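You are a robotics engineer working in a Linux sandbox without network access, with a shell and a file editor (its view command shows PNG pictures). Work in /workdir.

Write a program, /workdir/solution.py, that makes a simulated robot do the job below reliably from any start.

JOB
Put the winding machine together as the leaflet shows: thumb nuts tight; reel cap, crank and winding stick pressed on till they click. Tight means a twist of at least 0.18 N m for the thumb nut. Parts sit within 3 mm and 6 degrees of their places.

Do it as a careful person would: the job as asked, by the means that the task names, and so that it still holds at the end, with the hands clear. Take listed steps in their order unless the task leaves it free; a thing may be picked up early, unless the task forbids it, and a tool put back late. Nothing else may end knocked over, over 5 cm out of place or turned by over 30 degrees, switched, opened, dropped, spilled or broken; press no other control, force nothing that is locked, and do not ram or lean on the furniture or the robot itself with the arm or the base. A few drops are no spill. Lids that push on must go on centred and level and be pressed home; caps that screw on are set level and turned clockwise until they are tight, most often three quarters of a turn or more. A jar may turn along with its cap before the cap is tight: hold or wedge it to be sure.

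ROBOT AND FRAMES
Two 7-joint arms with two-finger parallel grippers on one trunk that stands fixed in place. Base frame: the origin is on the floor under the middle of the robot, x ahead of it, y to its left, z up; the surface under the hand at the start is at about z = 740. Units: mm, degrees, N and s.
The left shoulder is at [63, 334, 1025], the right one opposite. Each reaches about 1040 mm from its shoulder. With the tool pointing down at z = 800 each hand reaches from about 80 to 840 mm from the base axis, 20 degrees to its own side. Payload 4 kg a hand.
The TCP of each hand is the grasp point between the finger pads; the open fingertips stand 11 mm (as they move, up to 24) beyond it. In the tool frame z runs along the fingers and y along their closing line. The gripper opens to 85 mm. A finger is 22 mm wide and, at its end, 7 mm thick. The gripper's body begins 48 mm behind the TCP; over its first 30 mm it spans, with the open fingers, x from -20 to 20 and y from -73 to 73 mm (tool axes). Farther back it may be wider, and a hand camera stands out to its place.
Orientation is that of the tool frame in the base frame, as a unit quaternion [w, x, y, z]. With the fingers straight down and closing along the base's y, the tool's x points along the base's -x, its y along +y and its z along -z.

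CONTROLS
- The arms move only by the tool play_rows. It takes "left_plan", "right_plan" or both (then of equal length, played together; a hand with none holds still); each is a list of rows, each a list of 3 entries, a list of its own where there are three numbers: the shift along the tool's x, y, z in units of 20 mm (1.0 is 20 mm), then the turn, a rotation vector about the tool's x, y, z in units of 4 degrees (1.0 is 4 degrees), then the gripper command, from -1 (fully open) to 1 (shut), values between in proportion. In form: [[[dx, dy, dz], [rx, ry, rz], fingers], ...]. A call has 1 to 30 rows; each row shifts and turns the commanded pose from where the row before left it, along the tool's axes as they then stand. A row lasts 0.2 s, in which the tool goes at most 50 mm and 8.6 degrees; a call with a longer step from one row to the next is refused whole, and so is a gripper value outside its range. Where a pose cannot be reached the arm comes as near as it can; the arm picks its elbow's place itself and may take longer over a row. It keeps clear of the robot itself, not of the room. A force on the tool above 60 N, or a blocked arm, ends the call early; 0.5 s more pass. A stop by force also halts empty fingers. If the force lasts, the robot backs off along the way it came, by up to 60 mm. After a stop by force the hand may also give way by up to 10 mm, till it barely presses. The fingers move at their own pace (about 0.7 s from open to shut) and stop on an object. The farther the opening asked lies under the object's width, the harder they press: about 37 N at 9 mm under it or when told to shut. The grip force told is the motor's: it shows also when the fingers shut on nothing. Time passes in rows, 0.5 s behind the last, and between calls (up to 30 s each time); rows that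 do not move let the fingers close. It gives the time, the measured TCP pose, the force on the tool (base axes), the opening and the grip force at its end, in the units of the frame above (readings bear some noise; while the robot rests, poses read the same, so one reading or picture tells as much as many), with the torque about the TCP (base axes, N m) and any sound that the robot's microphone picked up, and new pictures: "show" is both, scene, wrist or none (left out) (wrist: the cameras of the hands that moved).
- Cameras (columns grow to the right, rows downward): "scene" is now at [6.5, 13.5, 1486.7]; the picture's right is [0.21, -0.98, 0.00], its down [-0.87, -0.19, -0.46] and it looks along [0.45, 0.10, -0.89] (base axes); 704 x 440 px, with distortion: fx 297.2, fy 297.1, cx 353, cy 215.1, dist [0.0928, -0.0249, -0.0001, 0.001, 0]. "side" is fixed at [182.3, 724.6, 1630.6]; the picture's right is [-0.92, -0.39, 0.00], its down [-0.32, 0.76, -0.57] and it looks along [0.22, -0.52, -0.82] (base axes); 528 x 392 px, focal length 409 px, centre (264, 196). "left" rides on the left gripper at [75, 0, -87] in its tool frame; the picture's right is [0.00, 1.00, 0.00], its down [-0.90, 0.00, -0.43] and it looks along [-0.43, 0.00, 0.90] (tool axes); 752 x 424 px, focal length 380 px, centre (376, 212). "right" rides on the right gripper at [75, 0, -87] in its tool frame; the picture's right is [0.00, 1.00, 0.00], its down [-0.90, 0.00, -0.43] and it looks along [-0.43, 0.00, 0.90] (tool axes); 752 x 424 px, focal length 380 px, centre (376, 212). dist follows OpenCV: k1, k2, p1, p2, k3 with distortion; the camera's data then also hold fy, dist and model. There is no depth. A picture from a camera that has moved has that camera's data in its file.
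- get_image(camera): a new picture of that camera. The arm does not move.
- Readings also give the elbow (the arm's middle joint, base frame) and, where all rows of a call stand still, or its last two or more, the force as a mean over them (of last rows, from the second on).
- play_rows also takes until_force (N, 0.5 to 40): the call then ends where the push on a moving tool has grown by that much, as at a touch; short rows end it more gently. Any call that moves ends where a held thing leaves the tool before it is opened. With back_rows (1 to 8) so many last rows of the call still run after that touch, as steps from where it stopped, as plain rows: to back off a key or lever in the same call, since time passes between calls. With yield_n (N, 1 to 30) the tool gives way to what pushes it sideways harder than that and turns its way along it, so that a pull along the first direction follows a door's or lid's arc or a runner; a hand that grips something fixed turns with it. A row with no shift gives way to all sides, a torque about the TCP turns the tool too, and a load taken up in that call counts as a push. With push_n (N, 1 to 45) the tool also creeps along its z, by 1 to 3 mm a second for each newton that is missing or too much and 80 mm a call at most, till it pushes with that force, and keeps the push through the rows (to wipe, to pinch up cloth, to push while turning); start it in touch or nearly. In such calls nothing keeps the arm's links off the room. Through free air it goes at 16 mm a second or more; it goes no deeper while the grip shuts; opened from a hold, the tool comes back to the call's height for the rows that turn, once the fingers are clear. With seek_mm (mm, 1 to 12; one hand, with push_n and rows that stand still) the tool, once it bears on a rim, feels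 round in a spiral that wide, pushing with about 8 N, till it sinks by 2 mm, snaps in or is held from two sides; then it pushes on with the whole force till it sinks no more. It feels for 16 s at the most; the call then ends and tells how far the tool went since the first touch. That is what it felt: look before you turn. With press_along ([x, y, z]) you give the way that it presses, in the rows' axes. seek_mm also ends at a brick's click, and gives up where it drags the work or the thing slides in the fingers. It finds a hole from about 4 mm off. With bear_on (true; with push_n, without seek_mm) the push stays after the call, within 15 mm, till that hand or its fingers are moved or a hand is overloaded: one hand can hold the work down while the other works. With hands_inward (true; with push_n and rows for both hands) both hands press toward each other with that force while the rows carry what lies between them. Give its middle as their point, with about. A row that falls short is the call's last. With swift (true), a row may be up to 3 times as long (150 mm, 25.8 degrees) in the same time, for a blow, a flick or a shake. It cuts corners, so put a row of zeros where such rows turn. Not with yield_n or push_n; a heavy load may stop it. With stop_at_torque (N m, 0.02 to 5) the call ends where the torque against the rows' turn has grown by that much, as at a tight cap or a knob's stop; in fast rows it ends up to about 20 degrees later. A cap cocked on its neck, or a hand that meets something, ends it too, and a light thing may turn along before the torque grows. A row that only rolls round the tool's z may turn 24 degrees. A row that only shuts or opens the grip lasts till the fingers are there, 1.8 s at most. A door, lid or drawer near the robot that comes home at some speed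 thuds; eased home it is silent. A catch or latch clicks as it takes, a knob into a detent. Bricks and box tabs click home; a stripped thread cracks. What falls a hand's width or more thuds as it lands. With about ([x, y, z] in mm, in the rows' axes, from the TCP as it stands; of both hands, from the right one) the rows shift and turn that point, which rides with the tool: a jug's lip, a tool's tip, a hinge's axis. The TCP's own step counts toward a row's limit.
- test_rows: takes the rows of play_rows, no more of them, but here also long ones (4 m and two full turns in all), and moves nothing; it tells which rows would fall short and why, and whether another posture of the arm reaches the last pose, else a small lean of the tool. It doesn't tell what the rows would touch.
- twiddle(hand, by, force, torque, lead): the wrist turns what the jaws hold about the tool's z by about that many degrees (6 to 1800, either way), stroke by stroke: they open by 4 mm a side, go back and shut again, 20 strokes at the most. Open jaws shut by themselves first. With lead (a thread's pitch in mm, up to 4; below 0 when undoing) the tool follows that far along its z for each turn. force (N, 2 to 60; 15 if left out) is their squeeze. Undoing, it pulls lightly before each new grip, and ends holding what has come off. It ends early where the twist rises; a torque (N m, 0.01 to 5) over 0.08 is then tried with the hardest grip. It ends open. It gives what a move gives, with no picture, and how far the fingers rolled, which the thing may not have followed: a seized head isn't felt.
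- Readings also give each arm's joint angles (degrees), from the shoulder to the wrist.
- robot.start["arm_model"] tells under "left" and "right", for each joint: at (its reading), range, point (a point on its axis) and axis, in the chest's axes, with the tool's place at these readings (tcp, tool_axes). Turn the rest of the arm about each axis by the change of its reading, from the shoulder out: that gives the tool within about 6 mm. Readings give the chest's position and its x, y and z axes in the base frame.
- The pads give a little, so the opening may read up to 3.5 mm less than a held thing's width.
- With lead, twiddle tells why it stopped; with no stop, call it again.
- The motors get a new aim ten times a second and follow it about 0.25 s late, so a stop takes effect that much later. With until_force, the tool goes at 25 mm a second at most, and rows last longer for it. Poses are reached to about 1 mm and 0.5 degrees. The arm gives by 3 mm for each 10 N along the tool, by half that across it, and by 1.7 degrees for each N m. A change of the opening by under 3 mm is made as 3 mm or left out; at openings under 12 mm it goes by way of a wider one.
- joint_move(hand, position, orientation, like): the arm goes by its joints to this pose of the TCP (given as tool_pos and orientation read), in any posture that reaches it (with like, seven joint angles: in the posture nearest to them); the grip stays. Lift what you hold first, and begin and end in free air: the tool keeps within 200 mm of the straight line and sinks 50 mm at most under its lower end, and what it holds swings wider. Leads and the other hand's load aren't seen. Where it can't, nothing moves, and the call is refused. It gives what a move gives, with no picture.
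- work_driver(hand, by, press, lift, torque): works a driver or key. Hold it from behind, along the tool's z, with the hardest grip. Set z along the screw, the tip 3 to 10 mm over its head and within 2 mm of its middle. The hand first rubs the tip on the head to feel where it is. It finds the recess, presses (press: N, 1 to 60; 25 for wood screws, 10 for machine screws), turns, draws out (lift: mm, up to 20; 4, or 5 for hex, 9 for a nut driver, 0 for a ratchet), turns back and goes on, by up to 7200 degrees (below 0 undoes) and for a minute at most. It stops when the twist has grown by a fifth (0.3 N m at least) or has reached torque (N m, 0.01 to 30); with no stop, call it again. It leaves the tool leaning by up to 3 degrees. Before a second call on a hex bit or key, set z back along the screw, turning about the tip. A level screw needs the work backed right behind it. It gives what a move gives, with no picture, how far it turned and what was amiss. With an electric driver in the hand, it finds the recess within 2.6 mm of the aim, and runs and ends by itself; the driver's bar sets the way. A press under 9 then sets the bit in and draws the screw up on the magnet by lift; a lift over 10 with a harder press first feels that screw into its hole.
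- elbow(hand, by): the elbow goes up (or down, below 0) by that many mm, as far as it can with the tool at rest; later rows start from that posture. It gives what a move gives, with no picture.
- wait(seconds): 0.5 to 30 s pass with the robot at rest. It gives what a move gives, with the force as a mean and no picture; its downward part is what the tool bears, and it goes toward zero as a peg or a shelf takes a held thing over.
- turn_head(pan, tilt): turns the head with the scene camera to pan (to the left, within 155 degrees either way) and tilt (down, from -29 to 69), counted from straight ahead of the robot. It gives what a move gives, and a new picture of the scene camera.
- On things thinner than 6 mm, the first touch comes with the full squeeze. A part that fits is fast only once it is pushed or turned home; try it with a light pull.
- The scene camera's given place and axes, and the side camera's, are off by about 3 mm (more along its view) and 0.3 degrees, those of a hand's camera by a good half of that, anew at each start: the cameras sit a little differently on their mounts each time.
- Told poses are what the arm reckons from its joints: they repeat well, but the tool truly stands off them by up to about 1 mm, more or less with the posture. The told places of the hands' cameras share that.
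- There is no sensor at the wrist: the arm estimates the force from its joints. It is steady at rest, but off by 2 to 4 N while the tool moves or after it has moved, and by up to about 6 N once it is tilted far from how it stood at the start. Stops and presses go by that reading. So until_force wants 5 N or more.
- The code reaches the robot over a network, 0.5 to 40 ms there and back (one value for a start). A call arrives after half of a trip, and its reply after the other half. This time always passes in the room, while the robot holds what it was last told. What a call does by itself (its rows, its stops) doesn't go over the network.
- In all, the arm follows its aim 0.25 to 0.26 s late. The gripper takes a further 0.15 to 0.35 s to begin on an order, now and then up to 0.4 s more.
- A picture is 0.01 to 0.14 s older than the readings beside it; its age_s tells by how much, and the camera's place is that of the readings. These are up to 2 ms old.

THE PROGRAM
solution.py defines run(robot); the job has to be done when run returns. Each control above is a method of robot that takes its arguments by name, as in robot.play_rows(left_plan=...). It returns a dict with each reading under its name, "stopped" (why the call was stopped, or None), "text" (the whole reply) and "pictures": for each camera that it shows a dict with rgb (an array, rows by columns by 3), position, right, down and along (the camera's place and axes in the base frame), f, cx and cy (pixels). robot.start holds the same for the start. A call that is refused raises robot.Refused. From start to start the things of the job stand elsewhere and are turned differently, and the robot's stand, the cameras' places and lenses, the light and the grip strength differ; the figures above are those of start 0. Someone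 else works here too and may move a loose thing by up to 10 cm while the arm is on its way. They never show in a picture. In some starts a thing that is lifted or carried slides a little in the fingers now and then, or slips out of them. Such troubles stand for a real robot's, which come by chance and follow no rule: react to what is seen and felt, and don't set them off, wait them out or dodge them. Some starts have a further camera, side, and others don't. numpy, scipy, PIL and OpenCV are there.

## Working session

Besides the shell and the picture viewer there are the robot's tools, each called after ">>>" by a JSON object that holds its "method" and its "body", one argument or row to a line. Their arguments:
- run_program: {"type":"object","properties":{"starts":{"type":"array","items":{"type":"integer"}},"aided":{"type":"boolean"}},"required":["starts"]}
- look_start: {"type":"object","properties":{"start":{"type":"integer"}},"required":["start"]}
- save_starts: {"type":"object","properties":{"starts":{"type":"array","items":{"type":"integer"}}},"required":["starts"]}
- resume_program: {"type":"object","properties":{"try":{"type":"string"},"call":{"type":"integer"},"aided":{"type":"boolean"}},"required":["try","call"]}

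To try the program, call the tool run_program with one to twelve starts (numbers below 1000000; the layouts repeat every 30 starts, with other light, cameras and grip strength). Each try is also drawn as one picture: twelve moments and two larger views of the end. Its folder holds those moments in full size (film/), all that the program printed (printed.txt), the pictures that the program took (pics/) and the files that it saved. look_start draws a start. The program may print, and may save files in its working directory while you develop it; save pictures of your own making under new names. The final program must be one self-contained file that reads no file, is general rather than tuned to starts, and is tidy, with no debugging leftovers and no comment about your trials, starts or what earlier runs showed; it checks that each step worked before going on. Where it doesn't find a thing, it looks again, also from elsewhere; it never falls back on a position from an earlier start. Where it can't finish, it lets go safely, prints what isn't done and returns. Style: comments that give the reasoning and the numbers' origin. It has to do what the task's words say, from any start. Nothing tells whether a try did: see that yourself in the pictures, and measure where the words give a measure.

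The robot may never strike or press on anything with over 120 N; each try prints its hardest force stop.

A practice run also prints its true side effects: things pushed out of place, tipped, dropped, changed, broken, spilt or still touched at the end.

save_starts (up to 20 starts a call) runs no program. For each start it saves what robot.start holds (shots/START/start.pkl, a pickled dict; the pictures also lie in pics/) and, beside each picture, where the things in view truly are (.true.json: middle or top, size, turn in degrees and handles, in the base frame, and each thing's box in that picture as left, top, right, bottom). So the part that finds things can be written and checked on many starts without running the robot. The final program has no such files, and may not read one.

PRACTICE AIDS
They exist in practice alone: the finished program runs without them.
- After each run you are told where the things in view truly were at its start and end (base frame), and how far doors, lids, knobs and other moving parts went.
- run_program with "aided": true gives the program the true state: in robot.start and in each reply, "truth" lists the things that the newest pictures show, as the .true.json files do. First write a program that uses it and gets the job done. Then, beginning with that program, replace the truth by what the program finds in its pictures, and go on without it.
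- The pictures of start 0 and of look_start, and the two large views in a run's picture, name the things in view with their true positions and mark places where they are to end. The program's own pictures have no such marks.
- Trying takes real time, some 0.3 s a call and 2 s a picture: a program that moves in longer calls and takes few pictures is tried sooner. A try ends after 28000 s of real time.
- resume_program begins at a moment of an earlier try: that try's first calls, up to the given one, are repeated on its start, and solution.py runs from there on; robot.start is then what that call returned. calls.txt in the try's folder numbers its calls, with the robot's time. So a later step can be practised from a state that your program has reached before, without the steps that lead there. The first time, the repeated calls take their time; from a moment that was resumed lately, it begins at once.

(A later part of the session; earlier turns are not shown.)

View /tmp/m.png

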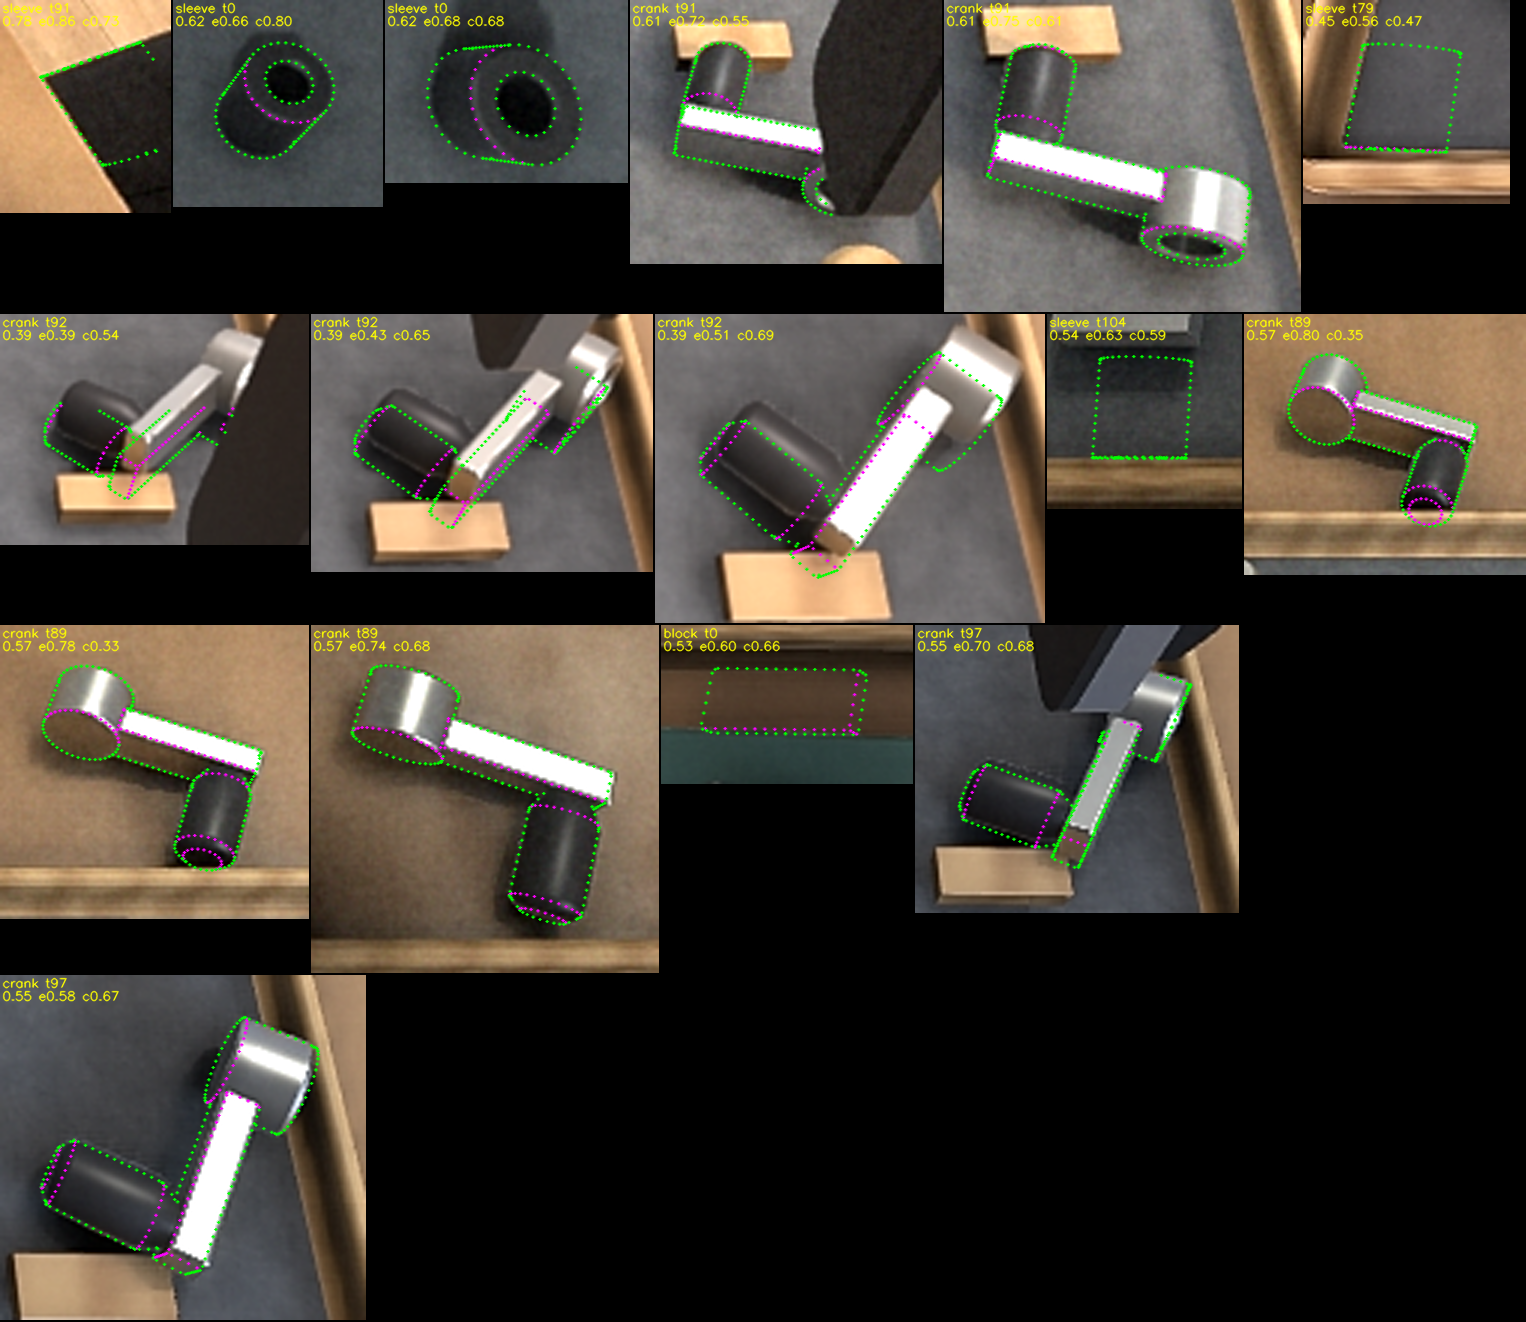

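```bash
cd /workdir && ls && wc -l src/*.py *.py && cat build.sh par.sh
```

```text
__pycache__
build.sh
crop.py
dev.py
geo.py
lib0.py
mont.py
par.sh
pics
runs
shots
solution.py
src
start0
t_1.py
t_base.py
t_blk.py
t_cal.py
t_col.py
t_det.py
t_dist.py
t_parts.py
t_patch.py
t_sc.py
t_sc2.py
t_tray.py
truth30.pkl
x1.py
x2.py
x3.py
    69 src/a_head.py
   163 src/b_shapes.py
    88 src/c_parts.py
   145 src/d_view.py
   209 src/e_find.py
   105 src/f_things.py
   170 src/g_arm.py
    12 crop.py
    83 dev.py
    11 geo.py
    45 lib0.py
    13 mont.py
   701 solution.py
     8 t_1.py
    63 t_base.py
    17 t_blk.py
    10 t_cal.py
    24 t_col.py
    11 t_det.py
    22 t_dist.py
    14 t_parts.py
    10 t_patch.py
    27 t_sc.py
     8 t_sc2.py
    27 t_tray.py
    21 x1.py
    30 x2.py
    98 x3.py
  2204 total
#!/bin/bash
# usage: build.sh [extra dev file ...]
cd /workdir; cat src/[a-z]_*.py "$@" > solution.py; python3 -m py_compile solution.py
#!/bin/bash
export OMP_NUM_THREADS=1 OPENBLAS_NUM_THREADS=1; (python3 $1 0 2 > /tmp/a.txt 2>&1 & python3 $1 1 2 > /tmp/b.txt 2>&1; wait); cat /tmp/a.txt /tmp/b.txt | sed 's/np.float64//g'
```

```bash
cd /workdir && cat src/a_head.py src/b_shapes.py src/c_parts.py
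```

```text
"""Put the winding machine together as its leaflet shows."""
import math
from collections import Counter
from functools import lru_cache

import cv2
import numpy as np
from scipy.spatial import ConvexHull
from scipy.spatial.transform import Rotation

# ---------------------------------------------------------------- geometry

UP = np.array([0.0, 0.0, 1.0])


def unit(v):
    return v / np.linalg.norm(v, axis=-1, keepdims=True)


def turn(axis, degrees):
    return Rotation.from_rotvec(unit(np.asarray(axis, float)) * math.radians(degrees)).as_matrix()


def rotvec(matrix):
    return Rotation.from_matrix(matrix).as_rotvec()


def angle_between(a, b):
    return math.degrees(math.acos(np.clip(unit(a) @ unit(b), -1, 1)))


def heading(v):
    return math.degrees(math.atan2(v[1], v[0]))


def wrap(degrees):
    return (degrees + 180) % 360 - 180


class Pose:
    """A rigid placement: the columns of R are its axes, t is its origin."""

    def __init__(self, t=(0, 0, 0), R=np.eye(3)):
        self.t, self.R = np.array(t, float), np.array(R, float)

    def __matmul__(self, other):
        return Pose(self(other.t), self.R @ other.R)

    def __call__(self, points):
        return np.asarray(points, float) @ self.R.T + self.t

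    def local(self, points):
        return (np.asarray(points, float) - self.t) @ self.R

    def inverse(self):
        return Pose(-self.t @ self.R, self.R.T)

    def shifted(self, by):
        return Pose(self.t + by, self.R)

    def twisted(self, twist, pivot):
        """Shifted by twist[:3] and turned by the rotation vector twist[3:] about pivot."""
        R = Rotation.from_rotvec(twist[3:]).as_matrix()
        return Pose(pivot + R @ (self.t - pivot) + twist[:3], R @ self.R)


def level(x, y, z, yaw=0.0):
    return Pose((x, y, z), turn(UP, yaw))


# ---------------------------------------------------------------- shapes

def ring(radius, z, centre=(0, 0), spacing=2.0):
    """Points round a level circle, their tangents and their outward directions."""
    n = max(12, 4 * round(math.pi * radius / spacing / 2))
    a = (np.arange(n) + 0.5) * 2 * math.pi / n
    out = np.column_stack([np.cos(a), np.sin(a), np.zeros(n)])
    return out * radius + [centre[0], centre[1], z], np.cross(UP, out), out


def segment(a, b, spacing=2.0):
    """Points along a line and their tangents."""
    a, b = np.array(a, float), np.array(b, float)
    n = max(1, round(np.linalg.norm(b - a) / spacing))
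    return a + np.outer((np.arange(n) + 0.5) / n, b - a), np.tile(unit(b - a), (n, 1))


class Lathe:
    """A turned solid. The profile lists (radius, height, colour of the band
    that begins there) from the bottom up; a level band is a face."""

    def __init__(self, profile, centre=(0, 0), rims=None):
        self.profile, self.centre = profile, np.array([centre[0], centre[1], 0.0])
        self.r = np.array([p[0] for p in profile], float)
        self.z = np.array([p[1] for p in profile], float)
        self.rims = range(len(profile)) if rims is None else rims
        self.lo = self.centre + [-self.r.max(), -self.r.max(), self.z.min()]
        self.hi = self.centre + [self.r.max(), self.r.max(), self.z.max()]

    def contains(self, points, margin=0.0):
        p = points - self.centre
        radius = np.interp(p[..., 2], self.z + 1e-6 * np.arange(len(self.z)), self.r)
        return ((p[..., 2] > self.z[0] - margin) & (p[..., 2] < self.z[-1] + margin)
                & (p[..., 0] ** 2 + p[..., 1] ** 2 < np.maximum(radius + margin, 0) ** 2))

    def vertices(self):
        return np.vstack([ring(r, z, self.centre, 1.0)[0] for r, z in zip(self.r, self.z)])

    def creases(self, spacing):
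        return [ring(self.r[i], self.z[i], self.centre, spacing)[:2] for i in self.rims if self.r[i] > 0]

    def flanks(self, eye, spacing):
        """The lines along which the view from eye grazes each band."""
        e, lines = eye - self.centre, []
        for r0, z0, r1, z1 in zip(self.r, self.z, self.r[1:], self.z[1:]):
            if z1 - z0 < 2:
                continue
            cosine = (r0 + (r1 - r0) / (z1 - z0) * (e[2] - z0)) / max(math.hypot(e[0], e[1]), 1e-6)
            for side in (-1, 1) if abs(cosine) < 1 else ():
                a = math.atan2(e[1], e[0]) + side * math.acos(cosine)
                out = np.array([math.cos(a), math.sin(a), 0])
                lines.append(segment(self.centre + r0 * out + z0 * UP, self.centre + r1 * out + z1 * UP, spacing))
        return lines

    def skin(self, spacing):
        """Surface points, their normals and their colour, band by band."""
        for (r0, z0, colour), (r1, z1, _) in zip(self.profile, self.profile[1:]):
            length = math.hypot(r1 - r0, z1 - z0)
            n = max(1, round(length / spacing))
            for s in (np.arange(n) + 0.5) / n:
                points, _, out = ring(r0 + s * (r1 - r0), z0 + s * (z1 - z0), self.centre, spacing)
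                yield points, (out * (z1 - z0) - UP * (r1 - r0)) / length, colour


class Box:
    """A box whose edges are rounded with the radius given."""

    def __init__(self, lo, hi, colour=None, rounding=0.0):
        self.lo, self.hi = np.array(lo, float), np.array(hi, float)
        self.colour, self.rounding = colour, rounding

    def contains(self, points, margin=0.0):
        beyond = np.maximum(self.lo - points, points - self.hi) + self.rounding
        outside = np.sqrt((np.maximum(beyond, 0) ** 2).sum(-1))
        return outside + np.minimum(beyond.max(-1), 0) < self.rounding + margin

    def vertices(self):
        return np.stack(np.meshgrid(*zip(self.lo, self.hi)), -1).reshape(-1, 3)

    def corners(self, spacing):
        """The twelve lines round which the edges are rounded, each with its way out."""
        lo, hi = self.lo + self.rounding, self.hi - self.rounding
        for along in np.eye(3):
            for i, j in ((-1, -1), (-1, 1), (1, -1), (1, 1)):
                out = i * np.roll(along, 1) + j * np.roll(along, 2)
                yield (*segment(np.where(out > 0, hi, lo), np.where(out + along > 0, hi, lo), spacing), out)

    def creases(self, spacing):
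        return [] if self.rounding else [line[:2] for line in self.corners(spacing)]

    def flanks(self, eye, spacing):
        lines = []
        for points, tangents, out in self.corners(spacing) if self.rounding else ():
            normal = unit(np.cross(tangents[0], eye - points[0]))
            normal *= np.sign(normal @ out)
            if (normal * out > -1e-9).all():
                lines.append((points + self.rounding * normal, tangents))
        return lines

    def skin(self, spacing):
        counts = np.maximum(1, np.round((self.hi - self.lo) / spacing)).astype(int)
        ticks = [lo + (np.arange(n) + 0.5) / n * (hi - lo) for lo, hi, n in zip(self.lo, self.hi, counts)]
        for k in range(3):
            for sign, bound in ((-1, self.lo), (1, self.hi)):
                axes = [[bound[k]] if i == k else ticks[i] for i in range(3)]
                points = np.stack(np.meshgrid(*axes), -1).reshape(-1, 3)
                yield points, np.tile(sign * np.eye(3)[k], (len(points), 1)), self.colour


class Model:
    """Solids, plus marks: lines on their faces, such as the mouths of holes."""

    def __init__(self, solids, marks=(), spacing=2.0, crease_weight=0.4):
        self.solids, self.spacing, self.crease_weight = solids, spacing, crease_weight
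        self.lo = np.min([s.lo for s in solids], 0)
        self.hi = np.max([s.hi for s in solids], 0)
        self.middle, self.radius = (self.lo + self.hi) / 2, np.linalg.norm(self.hi - self.lo) / 2
        self.marks = [mark[:2] for mark in marks]
        self.creases = [line for s in solids for line in s.creases(spacing)]
        bands = [band for s in solids for band in s.skin(2 * spacing)]
        self.skin = np.vstack([b[0] for b in bands])
        self.normals = np.vstack([b[1] for b in bands])
        self.colours = np.concatenate([[b[2] or ''] * len(b[0]) for b in bands])

    def contains(self, points, margin=0.0):
        inside = np.zeros(points.shape[:-1], bool)
        near = ((points > self.lo - margin) & (points < self.hi + margin)).all(-1)
        if near.any():
            close = points[near]
            inside[near] = np.any([s.contains(close, margin) for s in self.solids], 0)
        return inside

    def hides(self, points, eye, margin=-0.25):
        """Which points are behind this model for the eye (all in the model's frame)."""
        rays = unit(eye - points)
        with np.errstate(divide='ignore', invalid='ignore'):
            a, b = (self.lo - margin - points) / rays, (self.hi + margin - points) / rays
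        enter = np.maximum(np.fmin(a, b).max(1), 0)
        leave = np.minimum(np.fmax(a, b).min(1), np.linalg.norm(eye - points, axis=1) - 25)
        hidden, hit = np.zeros(len(points), bool), leave > enter
        if hit.any():
            steps = enter[hit, None] + np.outer(leave[hit] - enter[hit], np.linspace(0.01, 1, 32) ** 1.5)
            hidden[hit] = self.contains(points[hit, None] + steps[..., None] * rays[hit, None], margin).any(1)
        return hidden

    def facing(self, eye):
        """Indices of the coloured skin points that the eye sees fairly squarely."""
        shown = np.flatnonzero(((unit(eye - self.skin) * self.normals).sum(1) > 0.35) & (self.colours != ''))
        return shown[~self.hides(self.skin[shown], eye)]

    def edges(self, eye):
        """Visible edge points, tangents and weights. Outlines and marks count
        fully; a crease between two faces of one colour may hardly show."""
        flanks = [line for s in self.solids for line in s.flanks(eye, self.spacing)]
        lines = self.creases + flanks + self.marks
        points, tangents = (np.vstack([line[k] for line in lines]) for k in (0, 1))
        crease = np.arange(len(points)) < sum(len(line[0]) for line in self.creases)
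        inward = self.contains(points + unit(points - eye), -0.02)
        weights = np.where(crease & inward, self.crease_weight, 1.0)
        keep = ~self.hides(points, eye) & (weights > 0)
        return points[keep], tangents[keep], weights[keep]


# ---------------------------------------------------------------- the kit
# Sizes in mm, measured from hand-camera pictures of the kit. A part's frame
# has its origin in the middle of its underside, on its bore, and z up.

TABLE = 740.0
PLATE_THICKNESS, TRAY_FLOOR = 10.0, 5.0

# Pins of the base plate: place in the plate's frame (x along it to the right,
# y away from the label, z = 0 on its top), radius and height.
PINS = {'spindle': (-3.5, 30, 3, 20), 'idler': (28, 30, 3, 20), 'drive': (75.5, 30, 3, 20),
        'left stud': (-50, 30, 4, 41), 'right stud': (122, 30, 4, 41), 'tension': (-35, -38, 4, 45),
        'roller': (30, -42, 3, 29), 'reel': (-105, -25, 4, 39)}


def plate_model():
    solids = [Box((-140, -65, -PLATE_THICKNESS), (140, 65, 0), 'green', rounding=2)]
    label = [(57, -52, 0.2), (127, -52, 0.2), (127, -40, 0.2), (57, -40, 0.2)]
    marks = [segment(label[i - 1], label[i]) for i in range(4)]
    for name, (x, y, radius, height) in PINS.items():
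        solids.append(Lathe([(radius, 0, None), (radius, height - 2, None), (radius - 1.6, height - 0.4, None)],
                            (x, y), rims=(1, 2)))
        if name in ('spindle', 'idler', 'drive'):       # the wheels run on brass washers
            solids.append(Lathe([(8, 0, None), (8, 3, None)], (x, y), rims=()))
            marks.append(ring(8, 3, (x, y)))
    return Model(solids, marks, crease_weight=0)


def wheel_model(radius, colour, shaft):
    face = radius - 2.5                                 # the rest is the rubber tyre
    solids = [Lathe([(3.5, 0, colour), (face, 0, 'black'), (radius, 0.6, 'black'), (radius, 13.4, 'black'),
                     (face, 14, colour), (6 if shaft else 4, 14, None)], rims=(2, 3))]
    marks = [ring(face, 14), ring(face, 0), ring(3.6, 0)]
    if shaft:
        solids.append(Lathe([(6, 14, 'steel'), (6, 46, None), (5, 47, 'steel'), (0, 47, None)]))
    else:
        marks.append(ring(3.6, 14))
    return Model(solids, marks)


def bored(profile, bore, rims=None, spacing=1.5):
    """A turned part with a bore right through."""
    height = profile[-1][1]
    return Model([Lathe(profile, rims=rims)], [ring(bore, 0, spacing=spacing), ring(bore, height, spacing=spacing)],
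                 spacing)


PLATE = plate_model()
MODELS = {
    'spindle wheel': wheel_model(12, 'blue', True),
    'idler wheel': wheel_model(19, 'white', False),
    'drive wheel': wheel_model(28, 'red', True),
    'sleeve': bored([(5, 0, 'black'), (9, 0, 'black'), (9, 20, 'black'), (5, 20, None)], 4.8, (1, 2)),
    'bridge bar': Model([Box((-100, -14, 0), (100, 14, 8), 'steel')],
                        [ring(r, z, (x, 0)) for x, r in ((-86, 5), (-39.5, 7), (39.5, 7), (86, 5)) for z in (0, 8)]),
    'thumb nut': bored([(5, 0, 'brass'), (8.5, 0, 'brass'), (8.5, 5, 'brass'), (12.7, 5, 'brass'), (12.7, 13.3, 'brass'),
                        (12, 14, 'brass'), (5, 14, None)], 4.6, (1, 3, 4)),
    'disc': bored([(5, 0, 'steel'), (8, 0, 'steel'), (8, 2, 'steel'), (13, 2, 'steel'), (13, 7, 'steel'), (5.5, 8, None)],
                  5, (1, 3, 4)),
    'spring': bored([(5, 0, None), (6.5, 0, 'steel'), (6.5, 16, 'steel'), (5, 16, None)], 5, (1, 2), 1.2),
    'roller': bored([(4, 0, 'white'), (10, 0, 'white'), (10, 3, 'white'), (8.5, 7, 'white'), (8.5, 17, 'white'),
                     (10, 21, 'white'), (10, 24, 'white'), (4, 24, None)], 3.7, (1, 2, 5, 6)),
    'reel': bored([(5, 0, 'wood'), (25, 0, 'wood'), (25, 3, 'wood'), (23.5, 3, 'pink'), (23.5, 23, 'wood'),
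                   (25, 23, 'wood'), (25, 26, 'wood'), (5, 26, None)], 4.5, (1, 2, 5, 6), 2.0),
    'cap': Model([Lathe([(4.5, 0, 'yellow'), (9, 0, 'yellow'), (9, 13, 'yellow'), (6, 16, 'yellow'), (0, 16, None)],
                        rims=(1, 2, 3))], [ring(4.2, 0)], 1.5),
    'stick': Model([Lathe([(6, 0, 'wood'), (14, 0, 'wood'), (14, 12, 'wood'), (8.5, 60.5, 'wood'), (6, 64.5, 'wood'),
                           (0, 64.5, None)], rims=(1, 3, 4))], [ring(6.3, 0)], crease_weight=0),
    # The crank's x points from the hub to the knob.
    'crank': Model([Lathe([(6, 0, 'steel'), (9.5, 0, 'steel'), (9.5, 13.5, 'steel'), (0, 13.5, None)], rims=(1, 2)),
                    Box((8, -5.7, 6), (42, 5.7, 12.2), 'steel'),
                    Lathe([(4.5, 12.2, 'black'), (7, 16.5, 'black'), (7, 34, 'black'), (4.5, 36, 'black'), (0, 36, None)],
                          (36, 0), rims=(1, 2, 3))], [ring(6.3, 0)], 1.5),
    'block': Model([Box((-6, -15, 0), (6, 15, 6), 'wood')]),    # the crank's rest in its tray
}



def outline(half_x, half_y, z, spacing):
    corners = [(-half_x, -half_y, z), (half_x, -half_y, z), (half_x, half_y, z), (-half_x, half_y, z)]
    return [segment(corners[i - 1], corners[i], spacing) for i in range(4)]


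# A tray's frame lies in the middle of its floor. It is found by its felt.
FELT = Model([Box((-121, -136, -2), (121, 136, 0))], outline(121, 136, 0.2, 6.0), 300.0, crease_weight=0)
RIM = Model([Box((x, -145, -5), (x + 5, 145, 7)) for x in (-130, 125)]
            + [Box((-130, y, -5), (130, y + 5, 7)) for y in (-145, 140)])
TRESTLE = Model([Box((-5, -25, 0), (5, 25, 12))])       # two carry the bridge bar, 40 mm from its middle
```

```bash
cd /workdir && cat src/d_view.py src/e_find.py
```

```text
# ---------------------------------------------------------------- pictures

class View:
    """One picture with its camera. blockers are (model, pose) pairs that may
    hide things in it."""

    def __init__(self, picture, mount_error=Pose(), grey=(4.3, 0, 0), blockers=()):
        axes = np.column_stack([picture['right'], picture['down'], picture['along']])
        self.told = Pose(picture['position'], Rotation.from_matrix(axes).as_matrix())
        self.camera = self.told @ mount_error
        self.focal = np.array([picture['f'], picture.get('fy', picture['f'])])
        self.centre = np.array([picture['cx'], picture['cy']]) - 0.5
        self.dist = picture.get('dist')
        self.rgb = np.asarray(picture['rgb'], np.float32)
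        self.grey = np.array(grey, np.float32)
        self.blockers, self.mask = list(blockers), None
        self.size = np.array(self.rgb.shape[1::-1])
        # Brightness and two colour differences: shadows hardly show in the latter.
        mix = np.array([[0.33, 0.34, 0.33], [0.8, -0.8, 0], [0.4, 0.4, -0.8]], np.float32)
        self.tones = cv2.GaussianBlur(self.rgb @ mix.T, (0, 0), 0.7)

    def pixels(self, local):
        """Pixels of points given in the camera's frame."""
        xy = local[..., :2] / np.maximum(local[..., 2:], 1)
        if self.dist is not None:
            k1, k2, p1, p2, k3 = self.dist
            x, y = xy[..., 0], xy[..., 1]
            r2 = np.minimum(x * x + y * y, 2.5)
            gain = 1 + r2 * (k1 + r2 * (k2 + r2 * k3))
            xy = np.stack([x * gain + 2 * p1 * x * y + p2 * (r2 + 2 * x * x),
                           y * gain + p1 * (r2 + 2 * y * y) + 2 * p2 * x * y], -1)
        return xy * self.focal + self.centre

    def project(self, points):
        return self.pixels(self.camera.local(points))

    def sees(self, points, border=4):
        uv = self.project(points)
        seen = ((uv > border) & (uv < self.size - 1 - border)).all(-1)
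        for model, pose in self.blockers:
            if seen.any():
                seen[seen] = ~model.hides(pose.local(points[seen]), pose.local(self.camera.t), 0.3)
        return seen

    def open_area(self):
        """1 for the pixels that show the room, 0 for the border and the hand."""
        if self.mask is None:
            self.mask = np.pad(np.ones(self.size[::-1] - 4, np.float32), 2)
            for model, pose in self.blockers[:1]:
                for solid in model.solids:
                    local = self.camera.local(pose(solid.vertices()))
                    if local[:, 2].max() > 40:
                        local[:, 2] = np.maximum(local[:, 2], 10)
                        cv2.fillConvexPoly(self.mask, cv2.convexHull(self.pixels(local).astype(np.int32)), 0)
        return self.mask

    def normals(self, points, tangents):
        """Unit normals, in the picture, of edges given in space."""
        along = unit(self.project(points + 0.1 * tangents) - self.project(points) + 1e-12)
        return np.column_stack([-along[:, 1], along[:, 0]])

    def edges(self, model, pose):
        points, tangents, weights = model.edges(pose.local(self.camera.t))
        points, tangents = pose(points), tangents @ pose.R.T
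        seen = self.sees(points)
        return points[seen], tangents[seen], weights[seen]

    def find_edges(self, points, tangents, reach):
        """Looks across each expected edge, about reach pixels either way. Gives
        the normals, the offsets of the likeliest edges and their clearness (0..1)."""
        uv, normal = self.project(points), self.normals(points, tangents)
        along = np.column_stack([normal[:, 1], -normal[:, 0]])
        offsets = np.arange(-math.ceil(reach) - 2, math.ceil(reach) + 2.1, 0.5)
        across = uv[:, None] + offsets[None, :, None] * normal[:, None]
        profile = np.mean([sample(self.tones, across + s * along[:, None]) for s in (-1.2, 0, 1.2)], 0)
        # Slope per pixel, relative to the brightness there.
        slope = np.linalg.norm(profile[:, 2:] - profile[:, :-2], axis=-1)
        slope /= profile[..., 0].mean(1, keepdims=True) + 15
        before, middle, after = slope[:, :-2], slope[:, 1:-1], slope[:, 2:]
        clear = np.where((middle >= before) & (middle > after), middle ** 2 / (middle ** 2 + 0.04 ** 2), 0)
        places = offsets[2:-2] + 0.25 * (after - before) / np.maximum(2 * middle - before - after, 1e-6)
        nearness = np.exp(-0.5 * (offsets[2:-2] / (0.6 * reach)) ** 2)
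        rows, best = np.arange(len(points)), np.argmax(clear * np.sqrt(middle) * nearness, 1)
        return normal, np.clip(places[rows, best], -reach - 2, reach + 2), clear[rows, best]

    def jacobian(self, points, normal, pivot):
        """Pixels moved along the normal per mm and per radian about pivot."""
        uv = self.project(points)
        gradient = np.column_stack([((self.project(points + 0.01 * e) - uv) * normal).sum(1) / 0.01
                                    for e in np.eye(3)])
        return np.hstack([gradient, np.cross(points - pivot, gradient)])


def sample(image, uv):
    uv = np.asarray(uv, np.float32)
    return cv2.remap(image, uv[..., 0], uv[..., 1], cv2.INTER_LINEAR, borderMode=cv2.BORDER_REPLICATE)


def freedom(x=0.0, y=0.0, z=0.0, about_x=0.0, about_y=0.0, about_z=0.0, axes=np.eye(3)):
    """How far (mm, degrees) a pose is expected to be off along and about the axes."""
    spread = np.array([x, y, z, *np.radians([about_x, about_y, about_z])])
    return np.kron(np.eye(2), axes) * spread


def robust_solve(A, b, weights, scale, so_far):
    """Least squares that shrugs off outliers; the unknowns are in units of
    their expected spread, which pulls so_far + step toward zero."""
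    step = np.zeros(A.shape[1])
    for width in (3 * scale, 2 * scale, scale, scale):
        w = weights / (1 + ((b - A @ step) / width) ** 2) ** 2
        step = np.linalg.solve((A.T * w) @ A + np.eye(len(step)), (A.T * w) @ b - so_far)
    return step


def fit(model, pose, views, free, reaches=(4, 3, 2, 1.5, 1.5)):
    """Moves the pose within free till the model's edges lie on the pictures'."""
    start, pivot, total = pose, pose(model.middle), np.zeros(free.shape[1])
    for reach in reaches:
        rows = []
        for view in views:
            points, tangents, weights = view.edges(model, pose)
            if len(points):
                normal, offset, clear = view.find_edges(points, tangents, reach)
                rows.append((view.jacobian(points, normal, pose(model.middle)) @ free, offset, weights * clear))
        if not rows:
            break
        A, b, w = (np.concatenate(column) for column in zip(*rows))
        total += robust_solve(A, b, w, 0.7 * reach, total)
        pose = start.twisted(free @ total, pivot)
    return pose


def edge_support(model, pose, views):
    """The share of the model's visible edges that the pictures show within
    about a pixel, and how many edge points were in view."""
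    found = expected = 0.0
    for view in views:
        points, tangents, weights = view.edges(model, pose)
        if len(points):
            _, offset, clear = view.find_edges(points, tangents, 1.5)
            found += (weights * clear * np.exp(-0.5 * (offset / 1.0) ** 2)).sum()
            expected += weights.sum()
    return found / max(expected, 1), expected


# ---------------------------------------------------------------- finding things

def greenness(rgb):
    r, g, b = np.moveaxis(rgb + 5, -1, 0)
    return np.minimum((g - r) / (g + r) + (g - b) / (g + b), 0.25)


def greyness(rgb):
    """High on the trays' felt, low on wood."""
    r, _, b = np.moveaxis(rgb + 5, -1, 0)
    return np.minimum((b - r) / (b + r), 0.1)


def find_patch(view, colour, size, around, reach, yaws):
    """The level rectangle of that size within reach of a point that stands out
    most from its border in the colour measure. Gives its pose and contrast."""
    cell, border = 3.0, 4                               # mm, cells
    inner = np.round(np.array(size) / cell / 2).astype(int) * 2 + 1
    outer = inner + 2 * border
    ticks = np.arange(-reach - max(size) / 2 - 20, reach + max(size) / 2 + 21, cell)
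    grid = np.stack([*np.meshgrid(ticks, ticks), np.zeros((len(ticks),) * 2)], -1)
    measure, best = colour(cv2.GaussianBlur(view.rgb, (0, 0), 0.8)), (None, -np.inf)
    for yaw in yaws:
        frame = level(*around, yaw)
        top_view = sample(measure, view.project(frame(grid)))
        inside, whole = (cv2.boxFilter(top_view, -1, tuple(map(int, k)), normalize=False) for k in (inner, outer))
        contrast = inside / inner.prod() - (whole - inside) / (outer.prod() - inner.prod())
        contrast[np.abs(grid).max(-1) > reach] = -np.inf
        at = np.unravel_index(contrast.argmax(), contrast.shape)
        if contrast[at] > best[1]:
            best = (Pose(frame(grid[at]), frame.R), contrast[at])
    return best


# The kit's colours against the trays' felt, which serves as a grey card: mean
# and spread of log brightness, log red/green and log green/blue.
COLOURS = {'black': ((-1.0, 0.04, 0.02), (0.55, 0.13, 0.13)), 'steel': ((0.4, 0.04, 0.05), (0.8, 0.08, 0.08)),
           'white': ((0.75, 0.05, 0.1), (0.35, 0.07, 0.08)), 'wood': ((0.25, 0.29, 0.36), (0.65, 0.08, 0.1)),
           'pink': ((0.0, 0.53, -0.12), (0.6, 0.18, 0.16)), 'brass': ((0.0, 0.27, 0.84), (0.6, 0.07, 0.2)),
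           'yellow': ((0.1, 0.2, 1.1), (0.55, 0.06, 0.22)), 'red': ((0.0, 0.84, 0.09), (0.5, 0.2, 0.09)),
           'blue': ((-0.4, -0.3, -0.36), (0.6, 0.18, 0.16))}


def log_colour(rgb):
    logs = np.log(rgb + 4)
    return np.stack([logs.mean(-1), logs[..., 0] - logs[..., 1], logs[..., 1] - logs[..., 2]], -1)


def likeness(colours, name):
    mean, spread = np.array(COLOURS[name], np.float32)
    return 1 / (1 + (((colours - mean) / spread) ** 2).sum(-1) / 4) ** 2


def colour_support(model, pose, views):
    """How well the pictures show the model's colours where it should be (0..1)."""
    matches = []
    for view in views:
        shown = model.facing(pose.local(view.camera.t))
        shown = shown[view.sees(pose(model.skin[shown]))]
        if len(shown):
            colours = log_colour(sample(view.rgb, view.project(pose(model.skin[shown]))[None])[0]) - view.grey
            matches += [likeness(colours[model.colours[shown] == name], name) for name in set(model.colours[shown])]
    return float(np.concatenate(matches).mean()) if matches else 0.0


class Plan:
    """A model resting in one stance, as cameras above it see it: its roughly
    level edges and its coloured skin. yaws are the headings worth trying."""

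    def __init__(self, model, stance, yaws):
        self.stance, self.yaws = stance, yaws
        eyes = stance.local(stance(model.middle) + [(x, y, 1000) for x in (-300, 300) for y in (-300, 300)])
        points, tangents, weights = (np.concatenate(column) for column in zip(*map(model.edges, eyes)))
        tangents = tangents @ stance.R.T
        keep = np.random.default_rng(0).permutation(np.flatnonzero((np.abs(tangents[:, 2]) < 0.7) & (weights == 1)))
        self.edges, self.headings = stance(points[keep]), np.degrees(np.arctan2(tangents[keep, 1], tangents[keep, 0]))
        shown = model.facing(eyes.mean(0))
        self.skin, self.colours = stance(model.skin[shown]), model.colours[shown]


class Sweep:
    """Pictures of an area, laid onto level planes at several heights over its
    floor. What truly lies at a plane's height falls on the same spot in all
    the pictures, so a shape's plan can be tried everywhere at once."""

    CELL, LAYER, DIRECTIONS = 1.5, 4.0, 12      # mm, mm, per half turn

    def __init__(self, views, lo, hi, floor):
        self.views, self.lo = views, np.array(lo[:2], float)
        self.layers, self.maps = {}, {}
        counts = np.ceil((np.array(hi[:2]) - self.lo) / self.CELL).astype(int)
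        ticks = [start + (np.arange(2 * n) - 0.5) * self.CELL / 2 for start, n in zip(self.lo, counts)]
        plan = np.stack(np.meshgrid(*ticks), -1)
        self.ground = np.concatenate([plan, floor(plan)[..., None]], -1)
        self.shape = tuple(counts[::-1])
        self.places = self.ground[::2, ::2] + [self.CELL / 4, self.CELL / 4, 0]

    def coarse(self, image):
        return cv2.resize(image, self.shape[::-1], interpolation=cv2.INTER_AREA)

    def layer(self, k):
        """The mean edge field (clearness, turned by twice the angle of the
        slope) and the mean colour in plane k."""
        if k not in self.layers:
            total, weight = np.zeros((*self.shape, 5), np.float32), np.zeros(self.shape, np.float32)
            for view in self.views:
                uv = view.project(self.ground + k * self.LAYER * UP).astype(np.float32)
                tones = sample(view.tones, uv)
                gx, gy = (cv2.Sobel(tones, -1, i, 1 - i) / (4 * (tones[..., :1] + 15)) for i in (1, 0))
                xx, xy, yy = (np.einsum('ijk,ijk->ij', a, b) for a, b in ((gx, gx), (gx, gy), (gy, gy)))
                field = self.coarse(np.stack([xx - yy, 2 * xy], -1) / (xx + yy + 0.09 ** 2)[..., None])
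                colour = log_colour(self.coarse(sample(view.rgb, uv))) - view.grey
                seen = self.coarse(sample(view.open_area(), uv)) > 0.99
                total += np.concatenate([field, colour], -1) * seen[..., None]
                weight += seen
            self.layers[k] = total / np.maximum(weight, 1)[..., None]
        return self.layers[k]

    def match(self, k, feature):
        """Where plane k shows a feature: an edge direction or a colour's name."""
        if (k, feature) not in self.maps:
            layer = self.layer(k)
            if feature in COLOURS:
                self.maps[k, feature] = likeness(layer[..., 2:], feature)
            else:
                twice = 2 * math.pi * feature / self.DIRECTIONS
                self.maps[k, feature] = -math.cos(twice) * layer[..., 0] - math.sin(twice) * layer[..., 1]
        return self.maps[k, feature]

    def gather(self, points, features, most):
        """For each cell, the mean match of the features at the points' offsets from it."""
        total, (rows, columns) = np.zeros(self.shape, np.float32), self.shape
        chosen = np.linspace(0, len(points) - 1, min(most, len(points))).astype(int)
        for i, (dx, dy, k) in zip(chosen, np.round(points[chosen] / [self.CELL, self.CELL, self.LAYER]).astype(int)):
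            if abs(dx) < columns and abs(dy) < rows:
                total[max(-dy, 0):rows - max(dy, 0), max(-dx, 0):columns - max(dx, 0)] += self.match(
                    k, features[i])[max(dy, 0):rows + min(dy, 0), max(dx, 0):columns + min(dx, 0)]
        return total / len(chosen)

    def edge_score(self, plan, yaw, most=100):
        directions = np.round((plan.headings + yaw) / 180 * self.DIRECTIONS).astype(int) % self.DIRECTIONS
        return self.gather(plan.edges @ turn(UP, yaw).T, directions, most)

    def colour_score(self, plan, yaw):
        return self.gather(plan.skin @ turn(UP, yaw).T, plan.colours, 30)

    def covered(self, things):
        """The cells on which these things stand."""
        return np.any([thing.model.contains(thing.pose.local(self.places + height * UP), 1.5)
                       for thing in things for height in (4, 16)], 0)

    def peaks(self, plan, allowed, count):
        """The likeliest poses of a shape."""
        best, yaws = np.zeros(self.shape, np.float32), np.zeros(self.shape)
        for yaw in plan.yaws:
            score = self.edge_score(plan, yaw) * (self.colour_score(plan, yaw) + 0.2) * allowed
            yaws[score > best], best = yaw, np.maximum(best, score)
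        for _ in range(count):
            cell = np.unravel_index(best.argmax(), self.shape)
            if best[cell] > 0.03:
                yield level(*self.places[cell], yaws[cell]) @ plan.stance
            best[np.linalg.norm(self.places - self.places[cell], axis=-1) < 9] = 0


def locate(model, guess, views, reach=25, turns=4):
    """Searches round a rough, level pose for a large thing, then fits it."""
    corners = guess(model.skin)
    sweep = Sweep(views, corners.min(0) - reach, corners.max(0) + reach,
                  lambda plan: np.full(plan.shape[:-1], guess.t[2]))
    near = np.linalg.norm(sweep.places - guess.t, axis=-1) < reach
    plan, found = Plan(model, Pose(), heading(guess.R[:, 0]) + np.arange(-turns, turns + 1)), []
    for yaw in plan.yaws:
        score = np.where(near, sweep.edge_score(plan, yaw, 300), -1)
        found.append((score.max(), level(*sweep.places[np.unravel_index(score.argmax(), score.shape)], yaw)))
    rough = max(found, key=lambda f: f[0])[1]
    ray = unit(rough.t - views[0].camera.t)     # a camera is off most along its view
    fitted = [fit(model, rough.shifted(d * ray), views, freedom(3, 3, 3, 0, 0, 1), (5, 3, 2, 1.5)) for d in (-6, 0, 6)]
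    return max(fitted, key=lambda pose: edge_support(model, pose, views)[0])


def calibrate(views, plate):
    """Finds how a hand camera sits on its mount, and the plate's pose, from
    pictures of the plate taken with the hand turned different ways."""
    on_table = freedom(10, 10, 0, 0, 0, 2)
    on_mount = freedom(1.5, 1.5, 3, 0.2, 0.2, 0.2)      # as stated for these cameras
    of_arm = freedom(0.25, 0.25, 0.25, 0.04, 0.04, 0.04)    # the arm's own error from pose to pose
    seen = [locate(PLATE, plate, [view]) for view in views]
    unknowns, placed = np.zeros(12 + 6 * len(views)), plate
    for reach in (3, 4, 2, 1.5, 1.5):
        rows = []
        for k, (view, near) in enumerate(zip(views, seen)):
            points, tangents, weights = view.edges(PLATE, near)
            normal, offset, clear = view.find_edges(points, tangents, reach)
            offset += ((view.project(points) - view.project(placed(near.local(points)))) * normal).sum(1)
            A = np.zeros((len(points), len(unknowns)))
            A[:, :6] = view.jacobian(points, normal, placed.t) @ on_table
            A[:, 6:12] = -view.jacobian(points, normal, view.camera.t) @ np.kron(np.eye(2), view.camera.R) @ on_mount
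            A[:, 12 + 6 * k:18 + 6 * k] = -view.jacobian(points, normal, view.tool.t) @ of_arm
            rows.append((A, offset, weights * clear))
        A, b, w = (np.concatenate(column) for column in zip(*rows))
        unknowns += robust_solve(A, b, w, 4 if reach == 3 else 0.7 * reach, unknowns)
        placed = plate.twisted(on_table @ unknowns[:6], plate.t)
        mount_error = Pose().twisted(on_mount @ unknowns[6:12], np.zeros(3))
        for k, view in enumerate(views):
            view.camera = (view.told @ mount_error).twisted(of_arm @ unknowns[12 + 6 * k:18 + 6 * k], view.tool.t)
        seen = [placed] * len(views)
    return mount_error, placed, min(edge_support(PLATE, placed, [view])[0] for view in views)
```

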